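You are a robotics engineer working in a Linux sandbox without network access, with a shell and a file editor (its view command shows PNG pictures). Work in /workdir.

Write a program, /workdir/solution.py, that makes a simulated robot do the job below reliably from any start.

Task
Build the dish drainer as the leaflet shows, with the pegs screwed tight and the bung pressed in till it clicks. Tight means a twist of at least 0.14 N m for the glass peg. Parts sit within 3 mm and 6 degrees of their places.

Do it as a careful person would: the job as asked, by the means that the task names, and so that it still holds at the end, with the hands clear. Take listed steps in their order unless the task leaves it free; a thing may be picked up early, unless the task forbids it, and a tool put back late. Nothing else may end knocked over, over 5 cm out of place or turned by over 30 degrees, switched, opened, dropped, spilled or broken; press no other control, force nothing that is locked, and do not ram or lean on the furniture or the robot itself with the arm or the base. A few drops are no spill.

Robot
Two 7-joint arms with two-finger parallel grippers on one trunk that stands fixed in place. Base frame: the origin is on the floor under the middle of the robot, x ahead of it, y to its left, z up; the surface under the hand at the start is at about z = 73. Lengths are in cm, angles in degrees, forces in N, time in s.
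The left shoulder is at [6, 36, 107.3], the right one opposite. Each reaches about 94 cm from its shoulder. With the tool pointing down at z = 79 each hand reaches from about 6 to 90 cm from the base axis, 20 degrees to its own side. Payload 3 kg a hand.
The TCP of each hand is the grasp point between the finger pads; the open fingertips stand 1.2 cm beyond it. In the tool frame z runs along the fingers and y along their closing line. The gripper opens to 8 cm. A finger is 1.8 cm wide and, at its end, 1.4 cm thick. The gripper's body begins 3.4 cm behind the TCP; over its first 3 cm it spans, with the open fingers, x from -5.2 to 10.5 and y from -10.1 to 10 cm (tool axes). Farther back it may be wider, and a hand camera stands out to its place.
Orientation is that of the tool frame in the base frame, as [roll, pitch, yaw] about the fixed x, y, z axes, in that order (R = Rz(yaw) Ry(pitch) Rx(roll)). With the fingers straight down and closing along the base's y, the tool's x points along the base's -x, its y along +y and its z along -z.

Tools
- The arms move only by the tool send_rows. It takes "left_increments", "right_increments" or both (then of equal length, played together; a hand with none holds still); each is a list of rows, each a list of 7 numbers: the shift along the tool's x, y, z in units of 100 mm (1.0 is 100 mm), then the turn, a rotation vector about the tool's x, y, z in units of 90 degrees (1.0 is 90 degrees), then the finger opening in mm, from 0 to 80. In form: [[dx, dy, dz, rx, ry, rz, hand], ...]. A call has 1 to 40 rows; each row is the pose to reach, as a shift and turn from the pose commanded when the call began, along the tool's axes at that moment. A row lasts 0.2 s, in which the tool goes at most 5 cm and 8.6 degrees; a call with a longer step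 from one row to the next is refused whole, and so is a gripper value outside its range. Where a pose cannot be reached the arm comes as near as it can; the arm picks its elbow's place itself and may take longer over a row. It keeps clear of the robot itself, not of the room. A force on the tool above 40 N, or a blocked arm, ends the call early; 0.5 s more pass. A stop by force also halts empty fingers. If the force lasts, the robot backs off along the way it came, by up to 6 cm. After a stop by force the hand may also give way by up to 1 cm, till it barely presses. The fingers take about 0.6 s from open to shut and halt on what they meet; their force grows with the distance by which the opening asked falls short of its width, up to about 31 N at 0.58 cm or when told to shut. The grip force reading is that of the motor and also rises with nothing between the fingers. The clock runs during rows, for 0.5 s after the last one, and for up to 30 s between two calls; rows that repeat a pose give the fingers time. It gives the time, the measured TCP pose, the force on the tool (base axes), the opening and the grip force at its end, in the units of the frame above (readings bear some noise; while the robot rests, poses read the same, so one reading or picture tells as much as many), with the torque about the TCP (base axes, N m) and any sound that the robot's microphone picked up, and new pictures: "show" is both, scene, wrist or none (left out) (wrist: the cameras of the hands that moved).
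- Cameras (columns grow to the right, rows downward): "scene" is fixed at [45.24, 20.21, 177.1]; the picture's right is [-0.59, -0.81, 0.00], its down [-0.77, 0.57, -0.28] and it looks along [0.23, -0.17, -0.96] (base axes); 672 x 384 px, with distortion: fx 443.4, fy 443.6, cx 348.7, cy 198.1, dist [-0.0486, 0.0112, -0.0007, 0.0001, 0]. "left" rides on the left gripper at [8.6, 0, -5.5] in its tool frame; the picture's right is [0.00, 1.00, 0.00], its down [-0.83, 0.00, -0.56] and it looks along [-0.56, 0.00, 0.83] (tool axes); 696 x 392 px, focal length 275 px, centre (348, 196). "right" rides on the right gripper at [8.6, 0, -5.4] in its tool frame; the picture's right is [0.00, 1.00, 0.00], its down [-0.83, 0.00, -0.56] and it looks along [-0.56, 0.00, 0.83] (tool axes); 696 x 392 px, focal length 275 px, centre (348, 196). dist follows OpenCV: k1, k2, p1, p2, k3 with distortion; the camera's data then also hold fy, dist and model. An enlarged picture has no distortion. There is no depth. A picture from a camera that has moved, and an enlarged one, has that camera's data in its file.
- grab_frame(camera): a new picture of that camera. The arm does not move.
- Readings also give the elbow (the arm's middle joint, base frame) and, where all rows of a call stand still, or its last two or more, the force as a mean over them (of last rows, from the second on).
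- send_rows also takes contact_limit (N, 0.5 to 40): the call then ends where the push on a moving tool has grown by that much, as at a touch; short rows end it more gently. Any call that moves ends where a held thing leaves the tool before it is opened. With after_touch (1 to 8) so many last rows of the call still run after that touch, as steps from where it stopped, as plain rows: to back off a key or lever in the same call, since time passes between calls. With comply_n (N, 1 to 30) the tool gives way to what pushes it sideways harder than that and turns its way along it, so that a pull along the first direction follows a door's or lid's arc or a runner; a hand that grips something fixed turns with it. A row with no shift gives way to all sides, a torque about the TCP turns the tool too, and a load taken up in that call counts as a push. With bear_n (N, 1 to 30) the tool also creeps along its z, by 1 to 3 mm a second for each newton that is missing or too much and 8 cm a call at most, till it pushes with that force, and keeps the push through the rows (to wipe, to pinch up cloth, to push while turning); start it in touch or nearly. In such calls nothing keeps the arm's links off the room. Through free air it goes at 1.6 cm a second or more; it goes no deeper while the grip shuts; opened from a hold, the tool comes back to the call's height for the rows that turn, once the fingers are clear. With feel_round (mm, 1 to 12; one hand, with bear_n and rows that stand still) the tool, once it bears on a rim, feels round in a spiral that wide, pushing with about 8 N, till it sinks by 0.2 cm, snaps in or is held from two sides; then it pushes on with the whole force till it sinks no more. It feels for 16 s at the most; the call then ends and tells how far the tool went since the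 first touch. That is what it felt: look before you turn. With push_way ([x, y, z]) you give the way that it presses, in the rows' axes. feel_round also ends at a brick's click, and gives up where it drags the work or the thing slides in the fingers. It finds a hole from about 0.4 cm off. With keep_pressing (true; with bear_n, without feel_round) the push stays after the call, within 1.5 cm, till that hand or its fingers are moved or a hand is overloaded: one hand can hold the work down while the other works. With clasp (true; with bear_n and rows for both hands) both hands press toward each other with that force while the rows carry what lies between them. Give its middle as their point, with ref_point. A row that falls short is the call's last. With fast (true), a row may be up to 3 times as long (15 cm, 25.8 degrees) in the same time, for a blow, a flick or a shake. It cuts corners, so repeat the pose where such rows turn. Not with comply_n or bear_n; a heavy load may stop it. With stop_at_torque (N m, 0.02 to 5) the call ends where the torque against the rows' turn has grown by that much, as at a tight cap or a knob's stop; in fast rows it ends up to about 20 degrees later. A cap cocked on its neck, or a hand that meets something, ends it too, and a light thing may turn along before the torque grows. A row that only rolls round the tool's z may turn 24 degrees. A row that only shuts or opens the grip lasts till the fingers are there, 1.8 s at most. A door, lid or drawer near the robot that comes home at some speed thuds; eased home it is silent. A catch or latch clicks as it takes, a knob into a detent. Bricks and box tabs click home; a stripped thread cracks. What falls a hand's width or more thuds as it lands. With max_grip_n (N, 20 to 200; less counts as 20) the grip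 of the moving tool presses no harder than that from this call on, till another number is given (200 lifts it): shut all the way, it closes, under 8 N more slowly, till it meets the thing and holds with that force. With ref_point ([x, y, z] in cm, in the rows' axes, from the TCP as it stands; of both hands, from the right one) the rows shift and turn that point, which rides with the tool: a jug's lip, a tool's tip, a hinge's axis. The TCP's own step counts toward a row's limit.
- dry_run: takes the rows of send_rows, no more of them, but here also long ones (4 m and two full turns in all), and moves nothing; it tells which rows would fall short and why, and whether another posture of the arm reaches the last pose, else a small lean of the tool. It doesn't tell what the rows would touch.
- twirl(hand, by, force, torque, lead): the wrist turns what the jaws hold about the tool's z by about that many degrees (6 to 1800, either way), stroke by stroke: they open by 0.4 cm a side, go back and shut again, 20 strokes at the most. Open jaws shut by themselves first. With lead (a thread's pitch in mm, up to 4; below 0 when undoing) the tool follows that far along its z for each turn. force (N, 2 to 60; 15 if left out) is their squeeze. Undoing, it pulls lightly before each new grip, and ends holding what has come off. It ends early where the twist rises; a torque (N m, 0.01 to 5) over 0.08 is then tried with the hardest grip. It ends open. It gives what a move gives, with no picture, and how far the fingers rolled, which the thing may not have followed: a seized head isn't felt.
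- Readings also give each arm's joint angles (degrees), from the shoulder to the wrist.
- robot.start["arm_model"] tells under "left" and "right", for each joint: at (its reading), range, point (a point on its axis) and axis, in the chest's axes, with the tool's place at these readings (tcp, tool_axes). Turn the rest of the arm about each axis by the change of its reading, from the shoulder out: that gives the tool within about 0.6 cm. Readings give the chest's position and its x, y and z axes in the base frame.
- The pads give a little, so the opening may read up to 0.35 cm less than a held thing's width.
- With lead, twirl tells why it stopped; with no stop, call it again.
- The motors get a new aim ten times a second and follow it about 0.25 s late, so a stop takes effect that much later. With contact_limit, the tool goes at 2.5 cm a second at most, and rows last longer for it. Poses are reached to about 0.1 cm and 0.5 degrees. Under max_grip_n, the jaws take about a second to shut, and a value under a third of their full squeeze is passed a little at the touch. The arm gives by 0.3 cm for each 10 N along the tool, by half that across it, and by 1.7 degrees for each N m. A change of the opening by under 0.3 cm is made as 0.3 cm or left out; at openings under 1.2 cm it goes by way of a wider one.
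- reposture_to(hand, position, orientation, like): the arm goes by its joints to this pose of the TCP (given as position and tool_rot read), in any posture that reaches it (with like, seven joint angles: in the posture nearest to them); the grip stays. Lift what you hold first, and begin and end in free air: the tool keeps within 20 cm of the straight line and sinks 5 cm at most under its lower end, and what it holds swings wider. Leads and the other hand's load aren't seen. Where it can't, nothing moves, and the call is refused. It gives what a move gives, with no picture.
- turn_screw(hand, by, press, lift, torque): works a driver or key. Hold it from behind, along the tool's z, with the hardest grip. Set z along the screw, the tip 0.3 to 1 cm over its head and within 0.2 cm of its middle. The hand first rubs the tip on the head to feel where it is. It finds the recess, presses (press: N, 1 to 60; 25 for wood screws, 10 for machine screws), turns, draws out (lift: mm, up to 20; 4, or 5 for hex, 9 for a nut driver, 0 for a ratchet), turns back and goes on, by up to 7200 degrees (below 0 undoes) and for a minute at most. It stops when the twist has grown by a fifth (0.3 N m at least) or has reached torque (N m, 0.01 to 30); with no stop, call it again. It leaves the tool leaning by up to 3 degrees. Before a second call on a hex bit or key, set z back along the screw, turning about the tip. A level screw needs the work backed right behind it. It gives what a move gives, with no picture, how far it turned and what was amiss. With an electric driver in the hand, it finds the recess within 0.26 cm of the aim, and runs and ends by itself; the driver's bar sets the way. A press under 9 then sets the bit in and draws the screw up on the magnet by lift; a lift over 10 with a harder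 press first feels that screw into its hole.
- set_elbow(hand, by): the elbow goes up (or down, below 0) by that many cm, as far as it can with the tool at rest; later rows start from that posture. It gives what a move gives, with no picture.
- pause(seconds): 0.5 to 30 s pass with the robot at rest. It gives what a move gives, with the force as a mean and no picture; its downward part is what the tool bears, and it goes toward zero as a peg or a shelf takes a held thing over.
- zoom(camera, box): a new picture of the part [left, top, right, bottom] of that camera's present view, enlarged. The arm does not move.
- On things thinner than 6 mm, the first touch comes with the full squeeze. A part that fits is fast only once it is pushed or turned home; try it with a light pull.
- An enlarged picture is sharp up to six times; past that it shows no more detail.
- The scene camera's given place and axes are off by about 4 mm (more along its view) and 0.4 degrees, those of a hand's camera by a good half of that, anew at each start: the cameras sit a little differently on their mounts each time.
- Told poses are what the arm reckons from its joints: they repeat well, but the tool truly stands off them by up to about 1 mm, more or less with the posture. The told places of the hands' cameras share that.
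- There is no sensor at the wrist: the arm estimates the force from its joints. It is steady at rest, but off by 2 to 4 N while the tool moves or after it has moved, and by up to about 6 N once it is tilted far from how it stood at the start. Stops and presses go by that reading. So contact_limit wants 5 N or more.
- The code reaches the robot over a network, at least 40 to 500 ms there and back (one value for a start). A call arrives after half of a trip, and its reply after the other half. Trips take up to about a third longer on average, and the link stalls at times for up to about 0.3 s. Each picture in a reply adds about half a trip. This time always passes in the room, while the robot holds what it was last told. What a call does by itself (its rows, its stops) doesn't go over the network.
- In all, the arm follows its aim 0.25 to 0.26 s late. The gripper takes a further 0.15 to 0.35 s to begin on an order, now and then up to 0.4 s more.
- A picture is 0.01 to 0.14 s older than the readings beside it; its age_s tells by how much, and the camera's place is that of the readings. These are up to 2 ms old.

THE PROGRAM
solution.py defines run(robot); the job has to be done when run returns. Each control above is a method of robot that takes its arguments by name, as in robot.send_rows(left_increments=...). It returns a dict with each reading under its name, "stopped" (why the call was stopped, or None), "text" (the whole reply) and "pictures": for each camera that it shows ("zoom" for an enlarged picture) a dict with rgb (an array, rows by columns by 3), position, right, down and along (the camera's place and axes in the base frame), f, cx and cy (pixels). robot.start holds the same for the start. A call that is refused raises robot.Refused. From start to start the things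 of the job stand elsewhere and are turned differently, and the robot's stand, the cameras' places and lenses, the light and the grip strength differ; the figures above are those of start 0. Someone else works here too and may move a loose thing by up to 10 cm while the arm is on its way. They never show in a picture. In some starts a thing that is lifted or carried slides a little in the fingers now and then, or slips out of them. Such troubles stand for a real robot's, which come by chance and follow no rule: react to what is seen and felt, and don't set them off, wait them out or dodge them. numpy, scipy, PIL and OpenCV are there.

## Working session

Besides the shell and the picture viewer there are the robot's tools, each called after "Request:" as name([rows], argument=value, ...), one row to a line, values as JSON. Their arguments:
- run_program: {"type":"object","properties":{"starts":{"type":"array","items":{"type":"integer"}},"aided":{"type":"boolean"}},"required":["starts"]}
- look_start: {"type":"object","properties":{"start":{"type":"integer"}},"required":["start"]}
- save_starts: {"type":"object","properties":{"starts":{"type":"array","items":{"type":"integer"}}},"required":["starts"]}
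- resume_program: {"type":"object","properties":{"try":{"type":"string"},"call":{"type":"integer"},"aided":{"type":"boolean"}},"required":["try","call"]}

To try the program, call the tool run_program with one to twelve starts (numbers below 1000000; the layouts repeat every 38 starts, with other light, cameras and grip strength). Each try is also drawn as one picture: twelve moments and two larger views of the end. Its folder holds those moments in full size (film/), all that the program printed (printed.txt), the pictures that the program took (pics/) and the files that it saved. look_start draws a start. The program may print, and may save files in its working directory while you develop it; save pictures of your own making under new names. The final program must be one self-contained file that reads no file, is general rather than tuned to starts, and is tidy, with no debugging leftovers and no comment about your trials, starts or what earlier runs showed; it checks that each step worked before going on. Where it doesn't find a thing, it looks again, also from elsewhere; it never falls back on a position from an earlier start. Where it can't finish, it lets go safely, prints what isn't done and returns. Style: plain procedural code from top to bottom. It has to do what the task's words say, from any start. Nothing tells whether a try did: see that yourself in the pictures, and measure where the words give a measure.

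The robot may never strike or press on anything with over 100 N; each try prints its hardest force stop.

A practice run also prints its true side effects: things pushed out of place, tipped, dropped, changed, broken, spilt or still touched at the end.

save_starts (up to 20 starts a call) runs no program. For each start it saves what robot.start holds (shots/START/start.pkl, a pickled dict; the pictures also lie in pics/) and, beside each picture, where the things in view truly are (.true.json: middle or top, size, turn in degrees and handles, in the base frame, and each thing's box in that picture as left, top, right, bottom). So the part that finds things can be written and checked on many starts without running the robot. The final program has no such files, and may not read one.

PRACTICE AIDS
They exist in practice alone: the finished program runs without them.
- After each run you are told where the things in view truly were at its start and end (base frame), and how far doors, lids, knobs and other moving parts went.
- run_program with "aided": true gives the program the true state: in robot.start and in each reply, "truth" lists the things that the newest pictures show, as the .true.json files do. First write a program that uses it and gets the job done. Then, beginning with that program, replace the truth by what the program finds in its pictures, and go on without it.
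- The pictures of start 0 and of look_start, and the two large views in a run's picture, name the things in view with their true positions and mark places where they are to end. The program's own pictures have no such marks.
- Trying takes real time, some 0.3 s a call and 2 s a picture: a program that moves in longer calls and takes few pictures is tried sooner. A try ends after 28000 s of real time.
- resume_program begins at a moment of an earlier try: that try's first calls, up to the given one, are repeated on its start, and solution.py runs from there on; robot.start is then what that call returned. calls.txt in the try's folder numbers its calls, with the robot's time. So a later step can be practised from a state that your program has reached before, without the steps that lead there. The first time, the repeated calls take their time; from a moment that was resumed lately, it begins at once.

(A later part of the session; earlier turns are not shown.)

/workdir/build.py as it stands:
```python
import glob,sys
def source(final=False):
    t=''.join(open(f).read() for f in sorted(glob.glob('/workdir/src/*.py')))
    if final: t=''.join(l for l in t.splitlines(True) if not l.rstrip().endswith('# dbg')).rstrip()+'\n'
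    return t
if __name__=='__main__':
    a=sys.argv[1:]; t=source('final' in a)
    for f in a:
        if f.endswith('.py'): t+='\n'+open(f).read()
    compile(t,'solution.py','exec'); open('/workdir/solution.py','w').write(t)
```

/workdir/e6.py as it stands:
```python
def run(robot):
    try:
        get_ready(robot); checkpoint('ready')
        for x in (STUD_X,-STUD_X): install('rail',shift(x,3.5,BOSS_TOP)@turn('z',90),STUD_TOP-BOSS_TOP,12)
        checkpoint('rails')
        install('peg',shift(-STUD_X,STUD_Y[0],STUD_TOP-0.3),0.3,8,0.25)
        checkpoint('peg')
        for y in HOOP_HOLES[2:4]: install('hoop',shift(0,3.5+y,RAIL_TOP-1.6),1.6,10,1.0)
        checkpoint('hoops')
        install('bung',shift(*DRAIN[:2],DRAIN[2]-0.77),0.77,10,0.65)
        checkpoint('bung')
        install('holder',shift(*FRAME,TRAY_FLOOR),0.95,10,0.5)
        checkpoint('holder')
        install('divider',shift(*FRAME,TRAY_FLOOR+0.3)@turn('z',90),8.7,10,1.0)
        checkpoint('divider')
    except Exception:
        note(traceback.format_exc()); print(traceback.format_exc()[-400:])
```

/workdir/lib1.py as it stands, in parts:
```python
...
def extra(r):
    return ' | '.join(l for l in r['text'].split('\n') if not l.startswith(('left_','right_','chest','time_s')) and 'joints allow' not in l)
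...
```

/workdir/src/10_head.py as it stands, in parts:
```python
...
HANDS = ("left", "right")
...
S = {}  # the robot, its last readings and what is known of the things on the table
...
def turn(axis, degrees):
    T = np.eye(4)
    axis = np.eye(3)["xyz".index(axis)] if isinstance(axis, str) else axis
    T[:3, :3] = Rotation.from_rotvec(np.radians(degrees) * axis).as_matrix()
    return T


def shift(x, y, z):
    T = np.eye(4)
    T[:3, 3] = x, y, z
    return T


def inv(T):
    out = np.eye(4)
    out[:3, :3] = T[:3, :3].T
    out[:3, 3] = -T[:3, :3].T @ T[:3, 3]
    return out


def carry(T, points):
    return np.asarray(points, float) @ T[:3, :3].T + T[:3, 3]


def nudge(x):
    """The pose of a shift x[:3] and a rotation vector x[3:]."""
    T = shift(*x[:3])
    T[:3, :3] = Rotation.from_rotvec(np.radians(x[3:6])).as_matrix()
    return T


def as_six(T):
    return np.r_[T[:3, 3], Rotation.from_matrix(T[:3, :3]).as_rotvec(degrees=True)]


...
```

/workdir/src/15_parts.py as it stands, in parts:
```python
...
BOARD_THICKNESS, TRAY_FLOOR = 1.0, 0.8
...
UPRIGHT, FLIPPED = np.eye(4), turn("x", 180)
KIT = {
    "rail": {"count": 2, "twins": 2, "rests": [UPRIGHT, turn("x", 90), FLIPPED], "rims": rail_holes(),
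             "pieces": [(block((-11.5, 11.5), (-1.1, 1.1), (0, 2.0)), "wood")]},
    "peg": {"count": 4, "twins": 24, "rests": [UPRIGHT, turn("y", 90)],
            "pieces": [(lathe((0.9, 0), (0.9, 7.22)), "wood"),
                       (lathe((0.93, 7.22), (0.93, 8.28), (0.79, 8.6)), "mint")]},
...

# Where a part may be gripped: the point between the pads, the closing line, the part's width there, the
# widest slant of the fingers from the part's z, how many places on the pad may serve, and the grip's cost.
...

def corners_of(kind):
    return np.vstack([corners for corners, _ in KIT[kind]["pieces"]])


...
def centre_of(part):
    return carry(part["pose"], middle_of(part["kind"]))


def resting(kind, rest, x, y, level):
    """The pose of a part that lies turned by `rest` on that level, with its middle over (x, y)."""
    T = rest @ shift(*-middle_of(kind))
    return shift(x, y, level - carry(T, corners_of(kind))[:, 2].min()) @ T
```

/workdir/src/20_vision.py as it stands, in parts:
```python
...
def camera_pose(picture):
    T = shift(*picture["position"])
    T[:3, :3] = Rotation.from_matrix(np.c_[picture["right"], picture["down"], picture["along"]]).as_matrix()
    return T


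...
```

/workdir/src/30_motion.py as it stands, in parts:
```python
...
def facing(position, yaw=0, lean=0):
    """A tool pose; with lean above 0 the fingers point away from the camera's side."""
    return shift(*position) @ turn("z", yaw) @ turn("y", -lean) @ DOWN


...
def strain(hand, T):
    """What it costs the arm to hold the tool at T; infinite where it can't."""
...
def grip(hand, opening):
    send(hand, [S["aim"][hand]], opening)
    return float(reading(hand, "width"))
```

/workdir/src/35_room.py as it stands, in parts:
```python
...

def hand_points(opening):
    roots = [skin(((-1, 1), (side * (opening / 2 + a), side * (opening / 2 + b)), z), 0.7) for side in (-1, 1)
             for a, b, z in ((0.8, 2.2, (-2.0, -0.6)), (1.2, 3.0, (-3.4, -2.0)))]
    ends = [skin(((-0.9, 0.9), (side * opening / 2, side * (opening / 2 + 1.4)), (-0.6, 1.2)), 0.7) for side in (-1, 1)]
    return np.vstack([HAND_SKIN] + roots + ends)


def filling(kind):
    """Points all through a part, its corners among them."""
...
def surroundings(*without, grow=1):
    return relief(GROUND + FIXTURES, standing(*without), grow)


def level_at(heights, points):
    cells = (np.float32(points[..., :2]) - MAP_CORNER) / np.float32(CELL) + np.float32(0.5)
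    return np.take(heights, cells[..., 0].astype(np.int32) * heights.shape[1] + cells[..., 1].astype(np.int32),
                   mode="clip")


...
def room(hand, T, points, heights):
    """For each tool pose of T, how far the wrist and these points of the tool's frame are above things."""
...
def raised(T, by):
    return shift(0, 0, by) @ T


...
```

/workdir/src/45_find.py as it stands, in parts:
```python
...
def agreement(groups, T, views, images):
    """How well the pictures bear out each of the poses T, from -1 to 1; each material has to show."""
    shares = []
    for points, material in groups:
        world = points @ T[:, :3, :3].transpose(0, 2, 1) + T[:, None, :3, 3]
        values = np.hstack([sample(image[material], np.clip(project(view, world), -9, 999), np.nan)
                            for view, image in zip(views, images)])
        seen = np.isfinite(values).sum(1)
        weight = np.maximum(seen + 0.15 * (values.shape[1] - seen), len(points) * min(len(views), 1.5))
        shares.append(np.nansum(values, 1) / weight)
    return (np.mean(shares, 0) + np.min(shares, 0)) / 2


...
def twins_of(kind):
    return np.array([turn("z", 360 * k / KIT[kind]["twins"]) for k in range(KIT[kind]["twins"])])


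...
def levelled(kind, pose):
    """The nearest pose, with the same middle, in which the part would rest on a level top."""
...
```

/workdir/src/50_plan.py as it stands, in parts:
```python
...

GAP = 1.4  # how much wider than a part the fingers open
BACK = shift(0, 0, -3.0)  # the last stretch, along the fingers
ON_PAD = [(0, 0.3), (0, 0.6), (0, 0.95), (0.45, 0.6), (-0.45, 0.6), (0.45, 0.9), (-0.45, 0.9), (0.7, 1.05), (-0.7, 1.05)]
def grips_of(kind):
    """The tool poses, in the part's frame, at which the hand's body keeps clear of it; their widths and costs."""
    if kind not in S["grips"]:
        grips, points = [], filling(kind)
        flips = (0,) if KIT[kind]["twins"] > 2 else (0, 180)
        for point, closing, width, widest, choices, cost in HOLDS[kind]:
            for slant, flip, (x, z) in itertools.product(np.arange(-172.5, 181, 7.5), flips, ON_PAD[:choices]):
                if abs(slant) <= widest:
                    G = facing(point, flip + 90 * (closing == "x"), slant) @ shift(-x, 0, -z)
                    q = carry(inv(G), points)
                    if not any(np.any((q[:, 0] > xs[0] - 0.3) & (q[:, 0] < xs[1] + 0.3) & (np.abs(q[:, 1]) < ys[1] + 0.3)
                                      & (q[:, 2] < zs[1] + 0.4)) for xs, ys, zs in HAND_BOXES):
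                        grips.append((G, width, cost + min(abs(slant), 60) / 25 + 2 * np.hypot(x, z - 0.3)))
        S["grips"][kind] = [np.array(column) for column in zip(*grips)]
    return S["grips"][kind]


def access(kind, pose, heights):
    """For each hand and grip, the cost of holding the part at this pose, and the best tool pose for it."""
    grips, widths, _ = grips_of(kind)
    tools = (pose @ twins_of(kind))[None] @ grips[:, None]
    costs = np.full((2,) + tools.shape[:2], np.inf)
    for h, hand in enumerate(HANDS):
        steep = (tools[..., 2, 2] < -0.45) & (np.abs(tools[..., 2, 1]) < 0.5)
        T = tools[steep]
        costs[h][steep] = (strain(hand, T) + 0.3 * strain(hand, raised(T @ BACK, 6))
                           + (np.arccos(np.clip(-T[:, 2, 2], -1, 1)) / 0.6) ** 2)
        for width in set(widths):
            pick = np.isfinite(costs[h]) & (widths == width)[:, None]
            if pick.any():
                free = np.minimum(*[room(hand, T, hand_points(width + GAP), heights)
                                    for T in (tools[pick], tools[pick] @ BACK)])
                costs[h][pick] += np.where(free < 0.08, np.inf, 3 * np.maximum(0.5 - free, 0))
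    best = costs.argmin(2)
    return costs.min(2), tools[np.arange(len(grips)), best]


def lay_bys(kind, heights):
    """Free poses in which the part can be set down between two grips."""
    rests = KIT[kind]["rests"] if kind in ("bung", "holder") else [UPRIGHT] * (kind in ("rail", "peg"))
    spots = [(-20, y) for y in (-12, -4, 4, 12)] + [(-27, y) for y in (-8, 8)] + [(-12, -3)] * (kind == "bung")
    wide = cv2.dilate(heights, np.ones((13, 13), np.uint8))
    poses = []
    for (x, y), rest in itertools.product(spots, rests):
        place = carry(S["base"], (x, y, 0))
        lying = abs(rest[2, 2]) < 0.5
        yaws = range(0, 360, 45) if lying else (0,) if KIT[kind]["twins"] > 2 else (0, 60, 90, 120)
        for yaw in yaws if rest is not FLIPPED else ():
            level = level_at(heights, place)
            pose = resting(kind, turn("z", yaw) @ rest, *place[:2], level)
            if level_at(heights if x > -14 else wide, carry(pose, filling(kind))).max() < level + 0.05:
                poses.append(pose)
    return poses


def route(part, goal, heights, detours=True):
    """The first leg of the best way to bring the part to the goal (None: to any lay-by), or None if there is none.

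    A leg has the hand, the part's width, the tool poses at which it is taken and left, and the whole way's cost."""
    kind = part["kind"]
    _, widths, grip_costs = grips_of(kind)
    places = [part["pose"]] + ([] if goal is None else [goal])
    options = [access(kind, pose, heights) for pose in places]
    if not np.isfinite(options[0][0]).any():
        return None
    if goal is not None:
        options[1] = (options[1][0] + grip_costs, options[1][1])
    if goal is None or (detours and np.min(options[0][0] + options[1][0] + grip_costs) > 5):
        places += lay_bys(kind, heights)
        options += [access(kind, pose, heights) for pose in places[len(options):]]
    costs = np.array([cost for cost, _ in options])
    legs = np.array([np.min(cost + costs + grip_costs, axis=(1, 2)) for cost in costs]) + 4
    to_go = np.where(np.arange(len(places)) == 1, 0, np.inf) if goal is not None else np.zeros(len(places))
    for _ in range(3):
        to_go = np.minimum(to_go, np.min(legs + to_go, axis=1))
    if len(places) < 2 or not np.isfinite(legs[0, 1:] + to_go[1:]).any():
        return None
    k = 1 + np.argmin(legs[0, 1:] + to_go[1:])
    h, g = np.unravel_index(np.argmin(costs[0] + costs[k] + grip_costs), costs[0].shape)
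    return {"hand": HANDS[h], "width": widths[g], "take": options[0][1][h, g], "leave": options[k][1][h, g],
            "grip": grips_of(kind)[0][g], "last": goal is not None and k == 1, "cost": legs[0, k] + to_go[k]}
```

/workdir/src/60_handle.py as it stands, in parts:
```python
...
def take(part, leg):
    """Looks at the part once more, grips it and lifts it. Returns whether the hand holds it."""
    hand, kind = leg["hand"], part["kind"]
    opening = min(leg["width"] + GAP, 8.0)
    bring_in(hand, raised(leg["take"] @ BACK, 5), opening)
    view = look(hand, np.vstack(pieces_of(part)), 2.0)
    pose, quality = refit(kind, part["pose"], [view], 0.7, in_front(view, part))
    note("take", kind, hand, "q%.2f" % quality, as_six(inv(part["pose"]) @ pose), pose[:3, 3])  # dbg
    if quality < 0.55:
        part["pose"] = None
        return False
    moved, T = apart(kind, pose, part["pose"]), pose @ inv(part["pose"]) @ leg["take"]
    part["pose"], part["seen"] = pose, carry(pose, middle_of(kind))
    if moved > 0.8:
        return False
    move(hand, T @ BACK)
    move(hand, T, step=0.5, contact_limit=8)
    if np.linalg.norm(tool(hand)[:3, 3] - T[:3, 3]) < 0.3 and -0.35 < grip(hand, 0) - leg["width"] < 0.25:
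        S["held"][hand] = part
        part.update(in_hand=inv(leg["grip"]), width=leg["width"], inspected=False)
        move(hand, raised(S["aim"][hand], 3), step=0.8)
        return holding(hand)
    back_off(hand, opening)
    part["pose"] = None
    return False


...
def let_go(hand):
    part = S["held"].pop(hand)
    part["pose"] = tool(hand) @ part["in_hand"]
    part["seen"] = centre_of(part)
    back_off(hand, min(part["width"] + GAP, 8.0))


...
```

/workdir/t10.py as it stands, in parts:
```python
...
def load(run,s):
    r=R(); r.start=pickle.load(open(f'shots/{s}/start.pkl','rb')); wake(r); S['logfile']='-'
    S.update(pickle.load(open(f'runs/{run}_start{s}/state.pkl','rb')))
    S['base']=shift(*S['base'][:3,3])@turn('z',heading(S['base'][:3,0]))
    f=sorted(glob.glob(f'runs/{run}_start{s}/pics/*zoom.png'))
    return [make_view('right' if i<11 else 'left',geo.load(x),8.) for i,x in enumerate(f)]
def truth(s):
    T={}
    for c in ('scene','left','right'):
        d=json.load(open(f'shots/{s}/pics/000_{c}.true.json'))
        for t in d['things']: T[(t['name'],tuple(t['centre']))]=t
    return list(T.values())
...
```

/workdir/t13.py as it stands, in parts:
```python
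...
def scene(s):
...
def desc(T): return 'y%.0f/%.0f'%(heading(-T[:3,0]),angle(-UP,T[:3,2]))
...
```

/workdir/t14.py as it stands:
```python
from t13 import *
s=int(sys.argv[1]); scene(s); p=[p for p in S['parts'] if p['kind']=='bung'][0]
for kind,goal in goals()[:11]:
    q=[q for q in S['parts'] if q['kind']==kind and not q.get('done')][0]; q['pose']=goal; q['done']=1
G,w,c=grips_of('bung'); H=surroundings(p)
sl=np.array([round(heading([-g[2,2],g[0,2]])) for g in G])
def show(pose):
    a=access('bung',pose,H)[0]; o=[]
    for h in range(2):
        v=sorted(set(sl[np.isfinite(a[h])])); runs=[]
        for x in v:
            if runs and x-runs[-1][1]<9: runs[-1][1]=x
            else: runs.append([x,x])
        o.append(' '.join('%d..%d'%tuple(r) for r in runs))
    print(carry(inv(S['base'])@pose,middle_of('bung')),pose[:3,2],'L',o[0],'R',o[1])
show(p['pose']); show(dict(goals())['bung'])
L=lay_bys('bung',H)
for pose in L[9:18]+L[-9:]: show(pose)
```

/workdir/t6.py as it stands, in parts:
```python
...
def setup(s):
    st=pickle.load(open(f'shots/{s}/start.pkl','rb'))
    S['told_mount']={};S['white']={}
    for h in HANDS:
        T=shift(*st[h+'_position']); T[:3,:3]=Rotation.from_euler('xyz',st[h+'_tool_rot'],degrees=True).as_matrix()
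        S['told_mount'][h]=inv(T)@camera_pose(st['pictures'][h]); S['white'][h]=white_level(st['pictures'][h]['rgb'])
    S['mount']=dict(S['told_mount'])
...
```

```bash
cd /workdir && python3 - <<'E'
import re
t=open('src/50_plan.py').read()
a=t.index('def lay_bys'); b=t.index('def route')
t=t[:a]+'''def lay_bys(kind, heights):
    """Free poses in which the part can be set down between two grips."""
    rests = {"rail": [UPRIGHT], "peg": [UPRIGHT], "holder": KIT["holder"]["rests"][:3],
             "bung": [turn("y", tilt) for tilt in (0, 10, 90, 105)]}.get(kind, [])  # a tilted bung settles by itself
    spots = [(-21, -8), (-21, 8)] + [(-20, y) for y in (0, -16, 16)] + [(-28, y) for y in (-8, 8)]
    wide = cv2.dilate(heights, np.ones((13, 13), np.uint8))
    poses = []
    for rest in rests:
        upright = rest[2, 2] > 0.999
        for yaw in range(0, 360, 45) if not upright else (0,) if KIT[kind]["twins"] > 2 else (0, 60, 90, 120):
            level = S["base"][2, 3] - BOARD_THICKNESS
            here = [resting(kind, turn("z", yaw) @ rest, *carry(S["base"], (x, y, 0))[:2], level) for x, y in spots]
            poses += [T for T in here if level_at(wide, carry(T, filling(kind))).max() < level + 0.05][:7 if upright else 2]
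    return poses


'''+t[b:]
t=t.replace('''    costs = np.array([cost for cost, _ in options])
''','''    costs = np.array([cost + 3 * (k > 1 and 0.1 < abs(places[k][2, 2]) < 0.99) for k, (cost, _) in enumerate(options)])
''')
open('src/50_plan.py','w').write(t)
E
time python3 t13.py 8 13 19 6 17 | tr ';' '\n' | grep -E "bun|^[0-9]"
```

```text
8 [66.5 -6.5] 3s rai:r[5.1 y-0/0>y90/0 s0.0] 
 bun:NONE
13 [66.5  3.5] 28s rai:l[6.8 y5/0>y-90/0 s-1.5] 
 bun:r[47.5 y-50/23>y135/53 s0.2] r[26.8 y-45/15>y135/0 s-0.3] r[17.7 y135/53>y135/38 s-0.2] 
19 [76.5  3.5] 9s rai:r[18.5 y-0/0>y-0/0 s-0.0] l[13.4 y180/15>y-90/15 s-3.0] 
 bun:NONE
6 [66.5  3.5] 4s rai:r[6.7 y-0/0>y90/0 s-1.5] 
 bun:NONE
17 [71.5 -1.5] 35s rai:r[10.5 y-0/8>y90/8 s-1.5] 
 bun:r[44.6 y-4/45>y45/30 s-0.1] r[25.0 y45/15>y90/0 s-0.3] r[17.3 y90/53>y135/38 s-0.2] 
real	1m20.624s
user	1m10.624s
sys	0m0.371s
```

```bash
cd /workdir && sed -i 's/^for pose in L\[9:18\].*$//' t14.py && for s in 6 8 11 15 18 19; do python3 t14.py $s | head -2; done; python3 - <<'E'
from t10 import *
for s in (1,3,5,6,8,10,11,15,18,19): print(s,[(t['centre'],t['size'],t['yaw'],t['tilt']) for t in truth(s) if 'bung' in t['name']])
E
```

```text
[ 17.9 -26.1   0.2] [-0.07 -1.    0.  ] L  R 
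[ -5.8 -12.2   1.9] [0. 0. 1.] L -60..0 15..15 R -45..0 15..38
[ 17.6 -40.1   0.2] [-0.81 -0.59  0.  ] L  R 
[ -5.8 -12.2   1.9] [0. 0. 1.] L -60..0 R -45..0 15..38
[-16.5 -35.9   0.2] [ 0.02 -1.    0.  ] L  R 
[ -5.8 -12.2   1.9] [0. 0. 1.] L -60..0 30..30 R -52..0 15..38
[  1.5 -40.5   0.2] [1.   0.02 0.  ] L  R 90..90
[ -5.8 -12.2   1.9] [0. 0. 1.] L  R -45..0 15..38
[  8.1 -40.5   0.2] [1. 0. 0.] L  R 90..90
[ -5.8 -12.2   1.9] [0. 0. 1.] L -60..0 R -45..0 15..38
[ 16.7 -40.5   0.2] [0.96 0.29 0.  ] L  R 
[ -5.8 -12.2   1.9] [0. 0. 1.] L -60..0 23..30 R -45..0 15..38
1 [([88.5, -37.4, 74.2], [2.4, 2.4, 2.2], 30.0, 8)]
3 [([77.4, -23.6, 75.1], [2.4, 2.4, 2.2], 1.0, 3)]
5 [([83.4, -39.9, 74.2], [2.4, 2.4, 2.2], 109.0, 9)]
6 [([84.4, -22.6, 74.2], [2.4, 2.4, 2.2], -94.0, 90)]
8 [([84.1, -46.6, 74.2], [2.4, 2.4, 2.2], -144.0, 90)]
10 [([79.3, -35.0, 75.2], [2.4, 2.4, 2.2], 90.0, 0)]
11 [([55.0, -32.4, 74.2], [2.4, 2.4, 2.2], -89.0, 90)]
15 [([78.0, -47.0, 74.2], [2.4, 2.4, 2.2], 1.0, 90)]
18 [([74.6, -47.0, 74.2], [2.4, 2.4, 2.2], 0.0, 90)]
19 [([93.2, -37.0, 74.2], [2.4, 2.4, 2.2], 17.0, 90)]
```

```bash
cd /workdir && python3 - <<'E'
t=open('src/15_parts.py').read()
a=t.index('# Where a part may be gripped'); b=t.index('def corners_of')
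t=t[:a]+'''# Where a part may be gripped: the point between the pads, the closing line, the part's width there, the fingers'
# opening, their widest slant from the part's z, how many places on the pad may serve, and the grip's cost.
HOLDS = {
    "rail": [((s, 0, 1.2), "y", 2.2, 3.6, 38, 2, (s / 3.5) ** 2) for s in np.arange(-9, 9.1, 1.5)],
    "peg": [((0, 0, 7.2), "y", 1.8, 3.2, 90, 3, 0), ((0, 0, 4.3), "y", 1.8, 3.2, 90, 3, 4)],
    "hoop": ([((s, 0, 8.23), "y", 0.57, 2.0, 38, 1, s ** 2 / 2) for s in (-2, -1, 0, 1, 2)]
             + [((s, 0, 5.2), "x", 0.57, 2.0, 90, 9, 5) for s in (-5.5, 5.5)]),
    "bung": [((0, 0, 1.4), "y", 2.4, 3.6, 180, 7, 0), ((0, 0, 1.4), "y", 2.4, 3.0, 135, 9, 4),
             ((0, 0, 1.1), "z", 2.2, 3.4, 0, 3, 1)],
    "holder": ([((s, 0, 8.1), "y", 5.6, 7.2, 90, 2, abs(s) / 2) for s in (-3, -1.5, 0, 1.5, 3)]
               + [((s, 0, 0.9), "y", 5.6, 7.2, 180, 1, 3) for s in (-3, 0, 3)]
               + [((s, y, 8.1), "x", 0.3, 2.0, 53, 1, 4) for s in (-4.06, 4.06) for y in (-1.0, 1.0)]),
    "divider": ([((s, 0, 9.7), "y", 0.4, 2.0, 53, 2, abs(s) / 2) for s in (-1.5, 0, 1.5)]
                + [((0, 0, 9.7), "x", 4.9, 6.3, 90, 9, 3)]),
}


'''+t[b:]
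open('src/15_parts.py','w').write(t)
t=open('src/50_plan.py').read()
t=t.replace('GAP = 1.4  # how much wider than a part the fingers open\n','')
t=t.replace('''keeps clear of it; their widths and costs."""''','''keeps clear of it; their spans and costs."""''')
t=t.replace('for point, closing, width, widest, choices, cost in','for point, closing, width, opening, widest, choices, cost in')
t=t.replace('''                    G = facing(point, flip + 90 * (closing == "x"), slant) @ shift(-x, 0, -z)
''','''                    G = facing((0, 0, 0), flip + 90 * (closing == "x"), slant) @ shift(-x, 0, -z)
                    G = shift(*point) @ turn("x", (90 - 2 * flip) * (closing == "z")) @ G
''')
t=t.replace('grips.append((G, width, cost','grips.append((G, (width, opening), cost')
t=t.replace('grips, widths, _ = grips_of(kind)','grips, spans, _ = grips_of(kind)')
t=t.replace('''        for width in set(widths):
            pick = np.isfinite(costs[h]) & (widths == width)[:, None]''','''        for opening in set(spans[:, 1]):
            pick = np.isfinite(costs[h]) & (spans[:, 1:] == opening)''')
t=t.replace('hand_points(width + GAP)','hand_points(opening)')
t=t.replace('_, widths, grip_costs = grips_of(kind)','_, spans, grip_costs = grips_of(kind)')
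t=t.replace('''"width": widths[g], "take"''','''"span": spans[g], "take"''')
t=t.replace('turn("x", (90 - 2 * flip) * (closing == "z"))','turn("x", 90 * (closing == "z"))')
open('src/50_plan.py','w').write(t)
t=open('src/60_handle.py').read()
t=t.replace('''    opening = min(leg["width"] + GAP, 8.0)
''','''    width, opening = leg["span"]
''')
t=t.replace('grip(hand, 0) - leg["width"]','grip(hand, 0) - width')
t=t.replace('width=leg["width"], inspected','width=width, opening=opening, inspected')
t=t.replace('min(part["width"] + GAP, 8.0)','part["opening"]')
open('src/60_handle.py','w').write(t)
E
grep -n GAP src/*; for s in 6 8 11 15 18 19; do python3 t14.py $s | head -1; done;  time python3 t13.py 8 19 11 | tr ';' '\n' | grep -E "bun|^[0-9]"
```

```text
[ 17.9 -26.1   0.2] [-0.07 -1.    0.  ] L  R 29..29
[ 17.6 -40.1   0.2] [-0.81 -0.59  0.  ] L  R -67..-60 29..29 53..53
[-16.5 -35.9   0.2] [ 0.02 -1.    0.  ] L 29..29 105..120 R -128..-105 -75..-75 29..29 75..75
[  1.5 -40.5   0.2] [1.   0.02 0.  ] L  R 29..29 83..120
[  8.1 -40.5   0.2] [1. 0. 0.] L  R 29..29 75..120
[ 16.7 -40.5   0.2] [0.96 0.29 0.  ] L  R 
8 [66.5 -6.5] 32s rai:r[5.1 y-0/0>y90/0 s0.0] 
 bun:r[25.2 y126/15>y-0/15 s-0.0] r[16.7 y90/53>y135/38 s-0.2] 
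19 [76.5  3.5] 7s rai:r[18.5 y-0/0>y-0/0 s-0.0] l[13.4 y180/15>y-90/15 s-3.0] 
 bun:NONE
11 [71.5  3.5] 39s rai:r[12.7 y-0/0>y90/0 s0.0] l[7.3 y-90/0>y-90/0 s-0.0] 
 bun:r[25.3 y-179/15>y45/0 s-0.0] r[17.2 y135/53>y135/38 s-0.2] 
real	1m19.644s
user	1m16.675s
sys	0m1.314s
```

```bash
cd /workdir && cat > t15.py <<'E'
from t13 import *
scene(19); p=[p for p in S['parts'] if p['kind']=='bung'][0]
S['parts']=[p]; H=surroundings(p)
G,sp,c=grips_of('bung'); tools=(p['pose']@twins_of('bung'))[None]@G[:,None]
ok=(tools[...,2,2]<-.45)&(np.abs(tools[...,2,1])<.5)
T=tools[ok]; op=np.broadcast_to(sp[:,1:],ok.shape)[ok]; st=strain('right',T); st2=strain('right',raised(T@BACK,6))
out=[]
for t,o,a,b in zip(T,op,st,st2):
    if np.isfinite(a): out.append((float(room('right',t[None],hand_points(o),H)[0]),o,a,b,desc(t),(inv(t)@p['pose']@[0,0,1.4,1])[:3]))
for x in sorted(out,key=lambda x:-x[0])[:14]: print('%.2f %.1f %.1f %.1f'%x[:4],*x[4:])
E
python3 t15.py
```

```text
-0.55 3.6 4.6 2.0 y17/38 [0.   0.   0.95]
-0.55 3.0 4.6 2.0 y17/38 [0.   0.   0.95]
-0.86 3.6 4.4 2.1 y17/38 [-0.45 -0.    0.9 ]
-0.86 3.0 4.4 2.1 y17/38 [-0.45 -0.    0.9 ]
-0.89 3.0 4.0 2.2 y17/38 [-0.7   0.    1.05]
-1.03 3.0 4.5 2.7 y17/45 [0.7  0.   1.05]
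-1.10 3.6 4.7 2.1 y17/38 [-0.45 -0.    0.6 ]
-1.10 3.0 4.7 2.1 y17/38 [-0.45 -0.    0.6 ]
-1.16 3.0 3.8 1.9 y25/33 [-0.7  -0.    1.05]
-1.16 3.0 4.2 1.8 y25/33 [-0.45  0.    0.9 ]
-1.19 3.0 4.5 1.7 y25/33 [0.   0.   0.95]
-1.27 3.6 6.0 2.4 y-163/60 [0.45 0.   0.6 ]
-1.27 3.6 4.5 1.7 y25/33 [0.   0.   0.95]
-1.31 3.6 4.6 2.7 y17/45 [0.45 0.   0.9 ]
```

```bash
cd /workdir && python3 - <<'E'
t=open('src/50_plan.py').read()
t=t.replace('''    places = [part["pose"]] + ([] if goal is None else [goal])
    options = [access(kind, pose, heights) for pose in places]
    if not np.isfinite(options[0][0]).any():
        return None
''','''    for skew in (0, -10, 10, -20, 20) if kind == "bung" else (0,):  # so small a part turns in the closing jaws
        pose = shift(*centre_of(part)) @ turn("z", skew) @ shift(*-centre_of(part)) @ part["pose"]
        places = [pose] + ([] if goal is None else [goal])
        options = [access(kind, pose, heights) for pose in places]
        if np.isfinite(options[0][0]).any():
            break
    else:
        return None
''')
open('src/50_plan.py','w').write(t)
E
time python3 t13.py 19 | tr ';' '\n' | grep -E "bun|^[0-9]"; python3 -c "
import pickle; d=pickle.load(open('shots/0/start.pkl','rb')); print(d['arm_model']['right']['range'])"; python3 build.py e6.py
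```

```text
19 [76.5  3.5] 40s rai:r[18.5 y-0/0>y-0/0 s-0.0] l[13.4 y180/15>y-90/15 s-3.0] 
 bun:r[36.9 y7/38>y90/38 s-0.7] r[16.5 y90/53>y135/38 s-0.2] 
[[-164.0, 164.0], [-99.0, 99.0], [-164.0, 164.0], [6.0, 174.0], [-164.0, 164.0], [-33.0, 179.0], [-209.0, 119.0]]
real	0m41.193s
user	0m39.405s
sys	0m0.727s
```

Request:
run_program(starts=[0,7,2,3])

```text
start 0: the program ran to its end; ended at 55 s after 37 calls; force stops 0; side effects: none; picture: runs/008_start0/film.png
truly, at the start (base frame, cm): beech rail middle [72.5, -22.7, 75.0], turned 0.0 degrees; beech rail middle [80.1, -30.2, 75.0], turned 5.0 degrees; plate hoop middle [79.5, 32.9, 78.8], turned -90.0 degrees; plate hoop middle [79.5, 29.7, 78.8], turned -90.0 degrees; plate hoop middle [79.5, 26.5, 78.8], turned -90.0 degrees; plate hoop middle [79.5, 23.3, 78.8], turned -90.0 degrees; plate hoop middle [79.5, 20.1, 78.8], turned -90.0 degrees; cutlery holder middle [61.3, 32.1, 78.5], turned -29.0 degrees; cutlery divider middle [64.2, 21.3, 79.2], turned -90.0 degrees; glass peg middle [61.0, -35.0, 78.3], turned 90.0 degrees; glass peg middle [66.8, -35.0, 78.3], turned 90.0 degrees; glass peg middle [72.6, -35.0, 78.3], turned 90.0 degrees; glass peg middle [78.4, -35.0, 78.3], turned 90.0 degrees; drain bung middle [75.4, -38.7, 75.1], turned 101.0 degrees; drainer base middle [71.5, -1.5, 76.2], turned -90.0 degrees; grey parts board middle [72.5, -1.5, 74.8], turned -90.0 degrees
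truly, at the end (base frame, cm): beech rail middle [72.5, -22.7, 75.0], turned 0.0 degrees; beech rail middle [80.1, -30.2, 75.0], turned 5.0 degrees; plate hoop middle [79.5, 32.9, 78.8], turned -90.0 degrees; plate hoop middle [79.5, 29.7, 78.8], turned -90.0 degrees; plate hoop middle [79.5, 26.5, 78.8], turned -90.0 degrees; plate hoop middle [79.5, 23.3, 78.8], turned -90.0 degrees; plate hoop middle [79.5, 20.1, 78.8], turned -90.0 degrees; cutlery holder middle [61.3, 32.1, 78.5], turned -29.0 degrees; cutlery divider middle [64.2, 21.3, 79.2], turned -90.0 degrees; glass peg middle [61.0, -35.0, 78.3], turned 90.0 degrees; glass peg middle [66.8, -35.0, 78.3], turned 90.0 degrees; glass peg middle [72.6, -35.0, 78.3], turned 90.0 degrees; glass peg middle [78.4, -35.0, 78.3], turned 90.0 degrees; drain bung middle [75.4, -38.7, 75.1], turned 101.0 degrees; grey parts board middle [72.5, -1.5, 74.8], turned -90.0 degrees; drainer base middle [71.5, -1.5, 76.2], turned -90.0 degrees
stall
    got = fetch(kind, S["base"] @ goal)
  File "solution.py", line 1226, in fetch
    note("leg", kind, leg["hand"], "%.1f" % leg["cost"], "last" * leg["last"], lean_and_yaw(leg["hand"], leg["take"]), lean_and_yaw(leg["hand"], leg["leave"]))  # dbg
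                                                         ~~~~~~~^~~~~~~~~~~~~
TypeError: can't multiply sequence by non-int of type 'numpy.bool'

start 7: the program ran to its end; ended at 55 s after 37 calls; force stops 0; side effects: none; picture: runs/008_start7/film.png
truly, at the start (base frame, cm): beech rail middle [60.6, -16.8, 75.0], turned -179.0 degrees; beech rail middle [67.5, -23.5, 75.0], turned 0.0 degrees; plate hoop middle [74.5, 37.9, 78.8], turned -90.0 degrees; plate hoop middle [74.5, 34.7, 78.8], turned -90.0 degrees; plate hoop middle [74.5, 31.5, 78.8], turned -90.0 degrees; plate hoop middle [74.5, 28.3, 78.8], turned -90.0 degrees; plate hoop middle [74.5, 25.1, 78.8], turned -90.0 degrees; cutlery holder middle [56.7, 38.0, 78.5], turned 89.0 degrees; cutlery divider middle [59.2, 26.3, 79.2], turned -90.0 degrees; glass peg middle [56.0, -30.0, 78.3], turned 90.0 degrees; glass peg middle [61.8, -30.0, 78.3], turned 90.0 degrees; glass peg middle [67.6, -30.0, 78.3], turned 90.0 degrees; glass peg middle [73.4, -30.0, 78.3], turned 90.0 degrees; drain bung middle [82.1, -25.0, 75.1], turned 26.0 degrees; drainer base middle [66.5, 3.5, 76.2], turned -90.0 degrees; grey parts board middle [67.5, 3.5, 74.8], turned -90.0 degrees
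truly, at the end (base frame, cm): beech rail middle [60.6, -16.8, 75.0], turned -179.0 degrees; beech rail middle [67.5, -23.5, 75.0], turned 0.0 degrees; plate hoop middle [74.5, 37.9, 78.8], turned -90.0 degrees; plate hoop middle [74.5, 34.7, 78.8], turned -90.0 degrees; plate hoop middle [74.5, 31.5, 78.8], turned -90.0 degrees; plate hoop middle [74.5, 28.3, 78.8], turned -90.0 degrees; plate hoop middle [74.5, 25.1, 78.8], turned -90.0 degrees; cutlery holder middle [56.7, 38.0, 78.5], turned 89.0 degrees; cutlery divider middle [59.2, 26.3, 79.2], turned -90.0 degrees; glass peg middle [56.0, -30.0, 78.3], turned 90.0 degrees; glass peg middle [61.8, -30.0, 78.3], turned 90.0 degrees; glass peg middle [67.6, -30.0, 78.3], turned 90.0 degrees; glass peg middle [73.4, -30.0, 78.3], turned 90.0 degrees; drain bung middle [82.1, -25.0, 75.1], turned 26.0 degrees; grey parts board middle [67.5, 3.5, 74.8], turned -90.0 degrees; drainer base middle [66.5, 3.5, 76.2], turned -90.0 degrees
stall
    got = fetch(kind, S["base"] @ goal)
  File "solution.py", line 1226, in fetch
    note("leg", kind, leg["hand"], "%.1f" % leg["cost"], "last" * leg["last"], lean_and_yaw(leg["hand"], leg["take"]), lean_and_yaw(leg["hand"], leg["leave"]))  # dbg
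                                                         ~~~~~~~^~~~~~~~~~~~~
TypeError: can't multiply sequence by non-int of type 'numpy.bool'

start 2: the program ran to its end; ended at 68 s after 37 calls; force stops 0; side effects: none; picture: runs/008_start2/film.png
truly, at the start (base frame, cm): beech rail middle [77.5, -17.7, 75.0], turned 0.0 degrees; beech rail middle [77.5, -23.5, 75.0], turned 0.0 degrees; plate hoop middle [84.5, 37.9, 78.8], turned -90.0 degrees; plate hoop middle [84.5, 34.7, 78.8], turned -90.0 degrees; plate hoop middle [84.5, 31.5, 78.8], turned -90.0 degrees; plate hoop middle [84.5, 28.3, 78.8], turned -90.0 degrees; plate hoop middle [84.5, 25.1, 78.8], turned -90.0 degrees; cutlery holder middle [70.2, 38.6, 78.5], turned 152.0 degrees; cutlery divider middle [69.2, 26.3, 79.2], turned -90.0 degrees; glass peg middle [66.0, -30.0, 78.3], turned 90.0 degrees; glass peg middle [71.8, -30.0, 78.3], turned 90.0 degrees; glass peg middle [77.6, -30.0, 78.3], turned 90.0 degrees; glass peg middle [83.4, -30.0, 78.3], turned 90.0 degrees; drain bung middle [92.0, -30.6, 75.1], turned -76.0 degrees; bottle pump middle [65.0, 77.0, 79.6], turned 0.0 degrees
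truly, at the end (base frame, cm): beech rail middle [77.5, -17.7, 75.0], turned 0.0 degrees; beech rail middle [77.5, -23.5, 75.0], turned 0.0 degrees; plate hoop middle [84.5, 37.9, 78.8], turned -90.0 degrees; plate hoop middle [84.5, 34.7, 78.8], turned -90.0 degrees; plate hoop middle [84.5, 31.5, 78.8], turned -90.0 degrees; plate hoop middle [84.5, 28.3, 78.8], turned -90.0 degrees; plate hoop middle [84.5, 25.1, 78.8], turned -90.0 degrees; cutlery holder middle [70.2, 38.6, 78.5], turned 152.0 degrees; cutlery divider middle [69.2, 26.3, 79.2], turned -90.0 degrees; glass peg middle [66.0, -30.0, 78.3], turned 90.0 degrees; glass peg middle [71.8, -30.0, 78.3], turned 90.0 degrees; glass peg middle [77.6, -30.0, 78.3], turned 90.0 degrees; glass peg middle [83.4, -30.0, 78.3], turned 90.0 degrees; drain bung middle [92.0, -30.6, 75.1], turned -76.0 degrees; grey parts board middle [77.5, 3.5, 74.8], turned -90.0 degrees; drainer base middle [76.5, 3.5, 76.2], turned -90.0 degrees
stall
    got = fetch(kind, S["base"] @ goal)
  File "solution.py", line 1226, in fetch
    note("leg", kind, leg["hand"], "%.1f" % leg["cost"], "last" * leg["last"], lean_and_yaw(leg["hand"], leg["take"]), lean_and_yaw(leg["hand"], leg["leave"]))  # dbg
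                                                         ~~~~~~~^~~~~~~~~~~~~
TypeError: can't multiply sequence by non-int of type 'numpy.bool'

start 3: the program ran to its end; ended at 61 s after 37 calls; force stops 0; side effects: none; picture: runs/008_start3/film.png
truly, at the start (base frame, cm): beech rail middle [67.5, -12.7, 75.0], turned 0.0 degrees; beech rail middle [67.5, -18.5, 75.0], turned 0.0 degrees; plate hoop middle [74.5, 42.9, 78.8], turned -90.0 degrees; plate hoop middle [74.5, 39.7, 78.8], turned -90.0 degrees; plate hoop middle [74.5, 36.5, 78.8], turned -90.0 degrees; plate hoop middle [74.5, 33.3, 78.8], turned -90.0 degrees; plate hoop middle [74.5, 30.1, 78.8], turned -90.0 degrees; cutlery holder middle [61.9, 41.6, 78.5], turned 1.0 degrees; cutlery divider middle [59.2, 31.3, 79.2], turned -90.0 degrees; glass peg middle [56.0, -25.0, 78.3], turned 90.0 degrees; glass peg middle [61.8, -25.0, 78.3], turned 90.0 degrees; glass peg middle [67.6, -25.0, 78.3], turned 90.0 degrees; glass peg middle [73.4, -25.0, 78.3], turned 90.0 degrees; drain bung middle [77.4, -23.6, 75.1], turned 1.0 degrees; grey parts board middle [67.5, 8.5, 74.8], turned -90.0 degrees; drainer base middle [66.5, 8.5, 76.2], turned -90.0 degrees
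truly, at the end (base frame, cm): beech rail middle [67.5, -12.7, 75.0], turned 0.0 degrees; beech rail middle [67.5, -18.5, 75.0], turned 0.0 degrees; plate hoop middle [74.5, 42.9, 78.8], turned -90.0 degrees; plate hoop middle [74.5, 39.7, 78.8], turned -90.0 degrees; plate hoop middle [74.5, 36.5, 78.8], turned -90.0 degrees; plate hoop middle [74.5, 33.3, 78.8], turned -90.0 degrees; plate hoop middle [74.5, 30.1, 78.8], turned -90.0 degrees; cutlery holder middle [61.9, 41.6, 78.5], turned 1.0 degrees; cutlery divider middle [59.2, 31.3, 79.2], turned -90.0 degrees; glass peg middle [56.0, -25.0, 78.3], turned 90.0 degrees; glass peg middle [61.8, -25.0, 78.3], turned 90.0 degrees; glass peg middle [67.6, -25.0, 78.3], turned 90.0 degrees; glass peg middle [73.4, -25.0, 78.3], turned 90.0 degrees; drain bung middle [77.4, -23.6, 75.1], turned 1.0 degrees; grey parts board middle [67.5, 8.5, 74.8], turned -90.0 degrees; drainer base middle [66.5, 8.5, 76.2], turned -90.0 degrees
stall
    got = fetch(kind, S["base"] @ goal)
  File "solution.py", line 1226, in fetch
    note("leg", kind, leg["hand"], "%.1f" % leg["cost"], "last" * leg["last"], lean_and_yaw(leg["hand"], leg["take"]), lean_and_yaw(leg["hand"], leg["leave"]))  # dbg
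                                                         ~~~~~~~^~~~~~~~~~~~~
TypeError: can't multiply sequence by non-int of type 'numpy.bool'
```

```bash
cd /workdir && sed -i 's/"last" \* leg\["last"\]/leg["last"]/' src/60_handle.py && cat > mock.py <<'E'
"""smoke test of the control flow: python3 mock.py START [extra.py]; vision is stubbed by the truth"""
import sys,os,build,json,pickle,time
s=int(sys.argv[1]); G={}
src=build.source()+('\n'+open(sys.argv[2]).read() if len(sys.argv)>2 else '')
open('/tmp/mock_src.py','w').write(src)
exec(compile(src,'/tmp/mock_src.py','exec'),G); globals().update(G)
import t13
t13.scene(s); TRUE=[dict(p) for p in t13.S['parts']]; B=t13.S['base'].copy()
start=pickle.load(open(f'/workdir/shots/{s}/start.pkl','rb'))
os.makedirs('/tmp/mock',exist_ok=True); os.chdir('/tmp/mock'); open('log.txt','w')
class Robot:
    class Refused(Exception): pass
    def __init__(s):
        s.start=start; s.r=dict(start); s.t=0; s.T={}; s.w={h:8. for h in HANDS}; s.held={}; s.mount={}
        for h in HANDS:
            T=shift(*start[h+'_position']); T[:3,:3]=Rotation.from_euler('xyz',start[h+'_tool_rot'],degrees=True).as_matrix(); s.T[h]=T
            s.mount[h]=inv(T)@camera_pose(start['pictures'][h])
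    def reply(s,stopped=None,**k):
        r=dict(s.r,time_s=round(s.t,1),stopped=stopped,text='',**k)
        for h in HANDS:
            r[h+'_position']=list(s.T[h][:3,3]); r[h+'_tool_rot']=list(Rotation.from_matrix(s.T[h][:3,:3]).as_euler('xyz',degrees=True)); r[h+'_width']=s.w[h]
        return r
    def send_rows(s,left_increments=None,right_increments=None,**o):
        stopped=None
        for h,rows in (('left',left_increments),('right',right_increments)):
            if not rows: continue
            json.dumps([rows,o]); assert 1<=len(rows)<=40; A=s.T[h]; k=3 if o.get('fast') else 1
            for row in rows:
                T=A@nudge(np.array(row[:6])*(10,10,10,90,90,90)); d=as_six(inv(s.T[h])@T)
                assert np.linalg.norm(d[:3])<=5*k and (np.linalg.norm(d[3:])<=8.6*k or (abs(d[5])<=24 and np.hypot(d[3],d[4])<.01)),('step',d)
                assert 0<=row[6]<=80
                s.T[h]=T; s.t+=.2
                if not np.isfinite(G['strain'](h,T)) and 'base' in G['S']: G['note']('MOCK: strained',h,T[:3,3])
            w=rows[-1][6]/10
            if h in s.held:
                p,I,pw=s.held[h]; p['pose']=s.T[h]@I
                if w>pw:
                    del s.held[h]
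                    if p['kind']=='bung': p['pose']=levelled('bung',p['pose'])
                else: w=pw
            elif w<.1:
                for p in TRUE:
                    q=carry(inv(s.T[h])@p['pose'],np.vstack([filling(p['kind'])]*1)); q=q[(abs(q[:,0])<1.3)&(abs(q[:,2]-.3)<1.2)&(abs(q[:,1])<s.w[h]/2)]
                    if len(q):
                        pw=min((x[2] for x in HOLDS[p['kind']]),key=lambda x:abs(x-2*abs(q[:,1]).max()-.05)); s.held[h]=(p,inv(s.T[h])@p['pose'],pw); w=pw; break
            s.w[h]=w
        s.t+=.7
        if 'stop_at_torque' in o: stopped='torque'
        return s.reply(stopped)
    def zoom(s,camera,box):
        assert all(isinstance(b,int) for b in box) and 0<=box[0]<box[2]<=696 and 0<=box[1]<box[3]<=392,box
        C=s.T[camera]@s.mount[camera]; k=696/(box[2]-box[0]); s.t+=.3
        return s.reply(pictures={'zoom':{'rgb':np.full((392,696,3),120,np.uint8),'position':C[:3,3],'right':C[:3,0],'down':C[:3,1],'along':C[:3,2],'f':275*k,'cx':(348-box[0])*k,'cy':(196-box[1])*k}})
    def pause(s,seconds): s.t+=seconds; return s.reply()
real_fit=G['fit']
def fit(shape,T,views,*a,**k):
    real_fit(shape,T,views,*a,**k); return T,.95
def find(kind,views,known=(),near=None):
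    for p in TRUE:
        c=centre_of(p)
        if p['kind']==kind and (near is None or np.linalg.norm(c[:2]-near[:2])<near[2]) and not any(q['kind']==kind and np.linalg.norm(centre_of(q)-c)<1 for q in known) and not any(p is v[0] for v in R.held.values()): return p['pose'].copy()
G.update(fit=fit,find=find,find_base=lambda *a:B.copy(),calibrate=lambda *a:(B.copy(),.99),draw=lambda *a:0)
R=Robot(); t0=time.time(); G['run'](R)
print('sim %.0f s, calls %d, cpu %.0f s'%(R.t,G['S']['calls'],time.time()-t0), 'strained rows:',open('log.txt').read().count('MOCK'))
E
python3 mock.py 0 e6.py; grep -E "leg|CHECK|Error" /tmp/mock/log.txt | cut -c1-200
```

```text
sim 238 s, calls 165, cpu 14 s strained rows: 0
37.0 #37 CHECKPOINT ready call 37
37.0 #37 leg rail right 10.7 True [ 70.92 -22.7   75.79   0.    -7.5    0.     0.  ] [77.    0.42 77.39  7.5  -0.    0.   90.  ]
61.0 #51 leg rail right 7.1 True [ 83.09 -29.94  75.5    0.    -0.     0.     5.  ] [66.   5.  77.1  0.  -0.   0.  90. ]
82.1 #64 CHECKPOINT rails call 64
82.1 #64 leg peg right 4.0 True [ 78.4 -35.   81.5   0.   -0.    0.   -0. ] [66.  -8.3 85.7  0.  -0.   0.  30. ]
99.4 #77 CHECKPOINT peg call 77
99.4 #77 leg hoop left 4.2 True [79.5  32.9  82.93 -0.   -0.    0.   -0.  ] [71.5   2.   84.53 -0.   -0.    0.    0.  ]
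120.8 #91 leg hoop left 4.2 True [79.5  29.7  82.93 -0.   -0.    0.    0.  ] [71.5   5.2  84.53 -0.   -0.    0.   -0.  ]
139.9 #104 CHECKPOINT hoops call 104
149.4 #111 leg bung right 7.9 True [ 75.55 -38.75  75.98   4.88  14.18  -0.   -19.  ] [ 65.81 -13.81  76.78  10.61  10.61  -0.   -45.  ]
167.9 #124 CHECKPOINT bung call 124
167.9 #124 leg holder left 9.2 False [61.3 32.1 82.4  0.  -0.   0.  61. ] [51.5 -1.5 81.4 -0.  -0.   0.  -0. ]
187.5 #137 leg holder right 4.4 True [51.5 -1.5 81.4 -0.  -0.   0.  -0. ] [ 74.33 -13.48  83.2    0.    -0.     0.    -0.  ]
208.4 #151 CHECKPOINT holder call 151
208.4 #151 leg divider right 10.2 True [64.2  21.14 84.28 15.   -0.    0.   90.  ] [ 74.33 -13.64  85.38  15.    -0.     0.    90.  ]
238.0 #165 CHECKPOINT divider call 165
```

```bash
cd /workdir && python3 build.py e6.py
```

```text
(no output)
```

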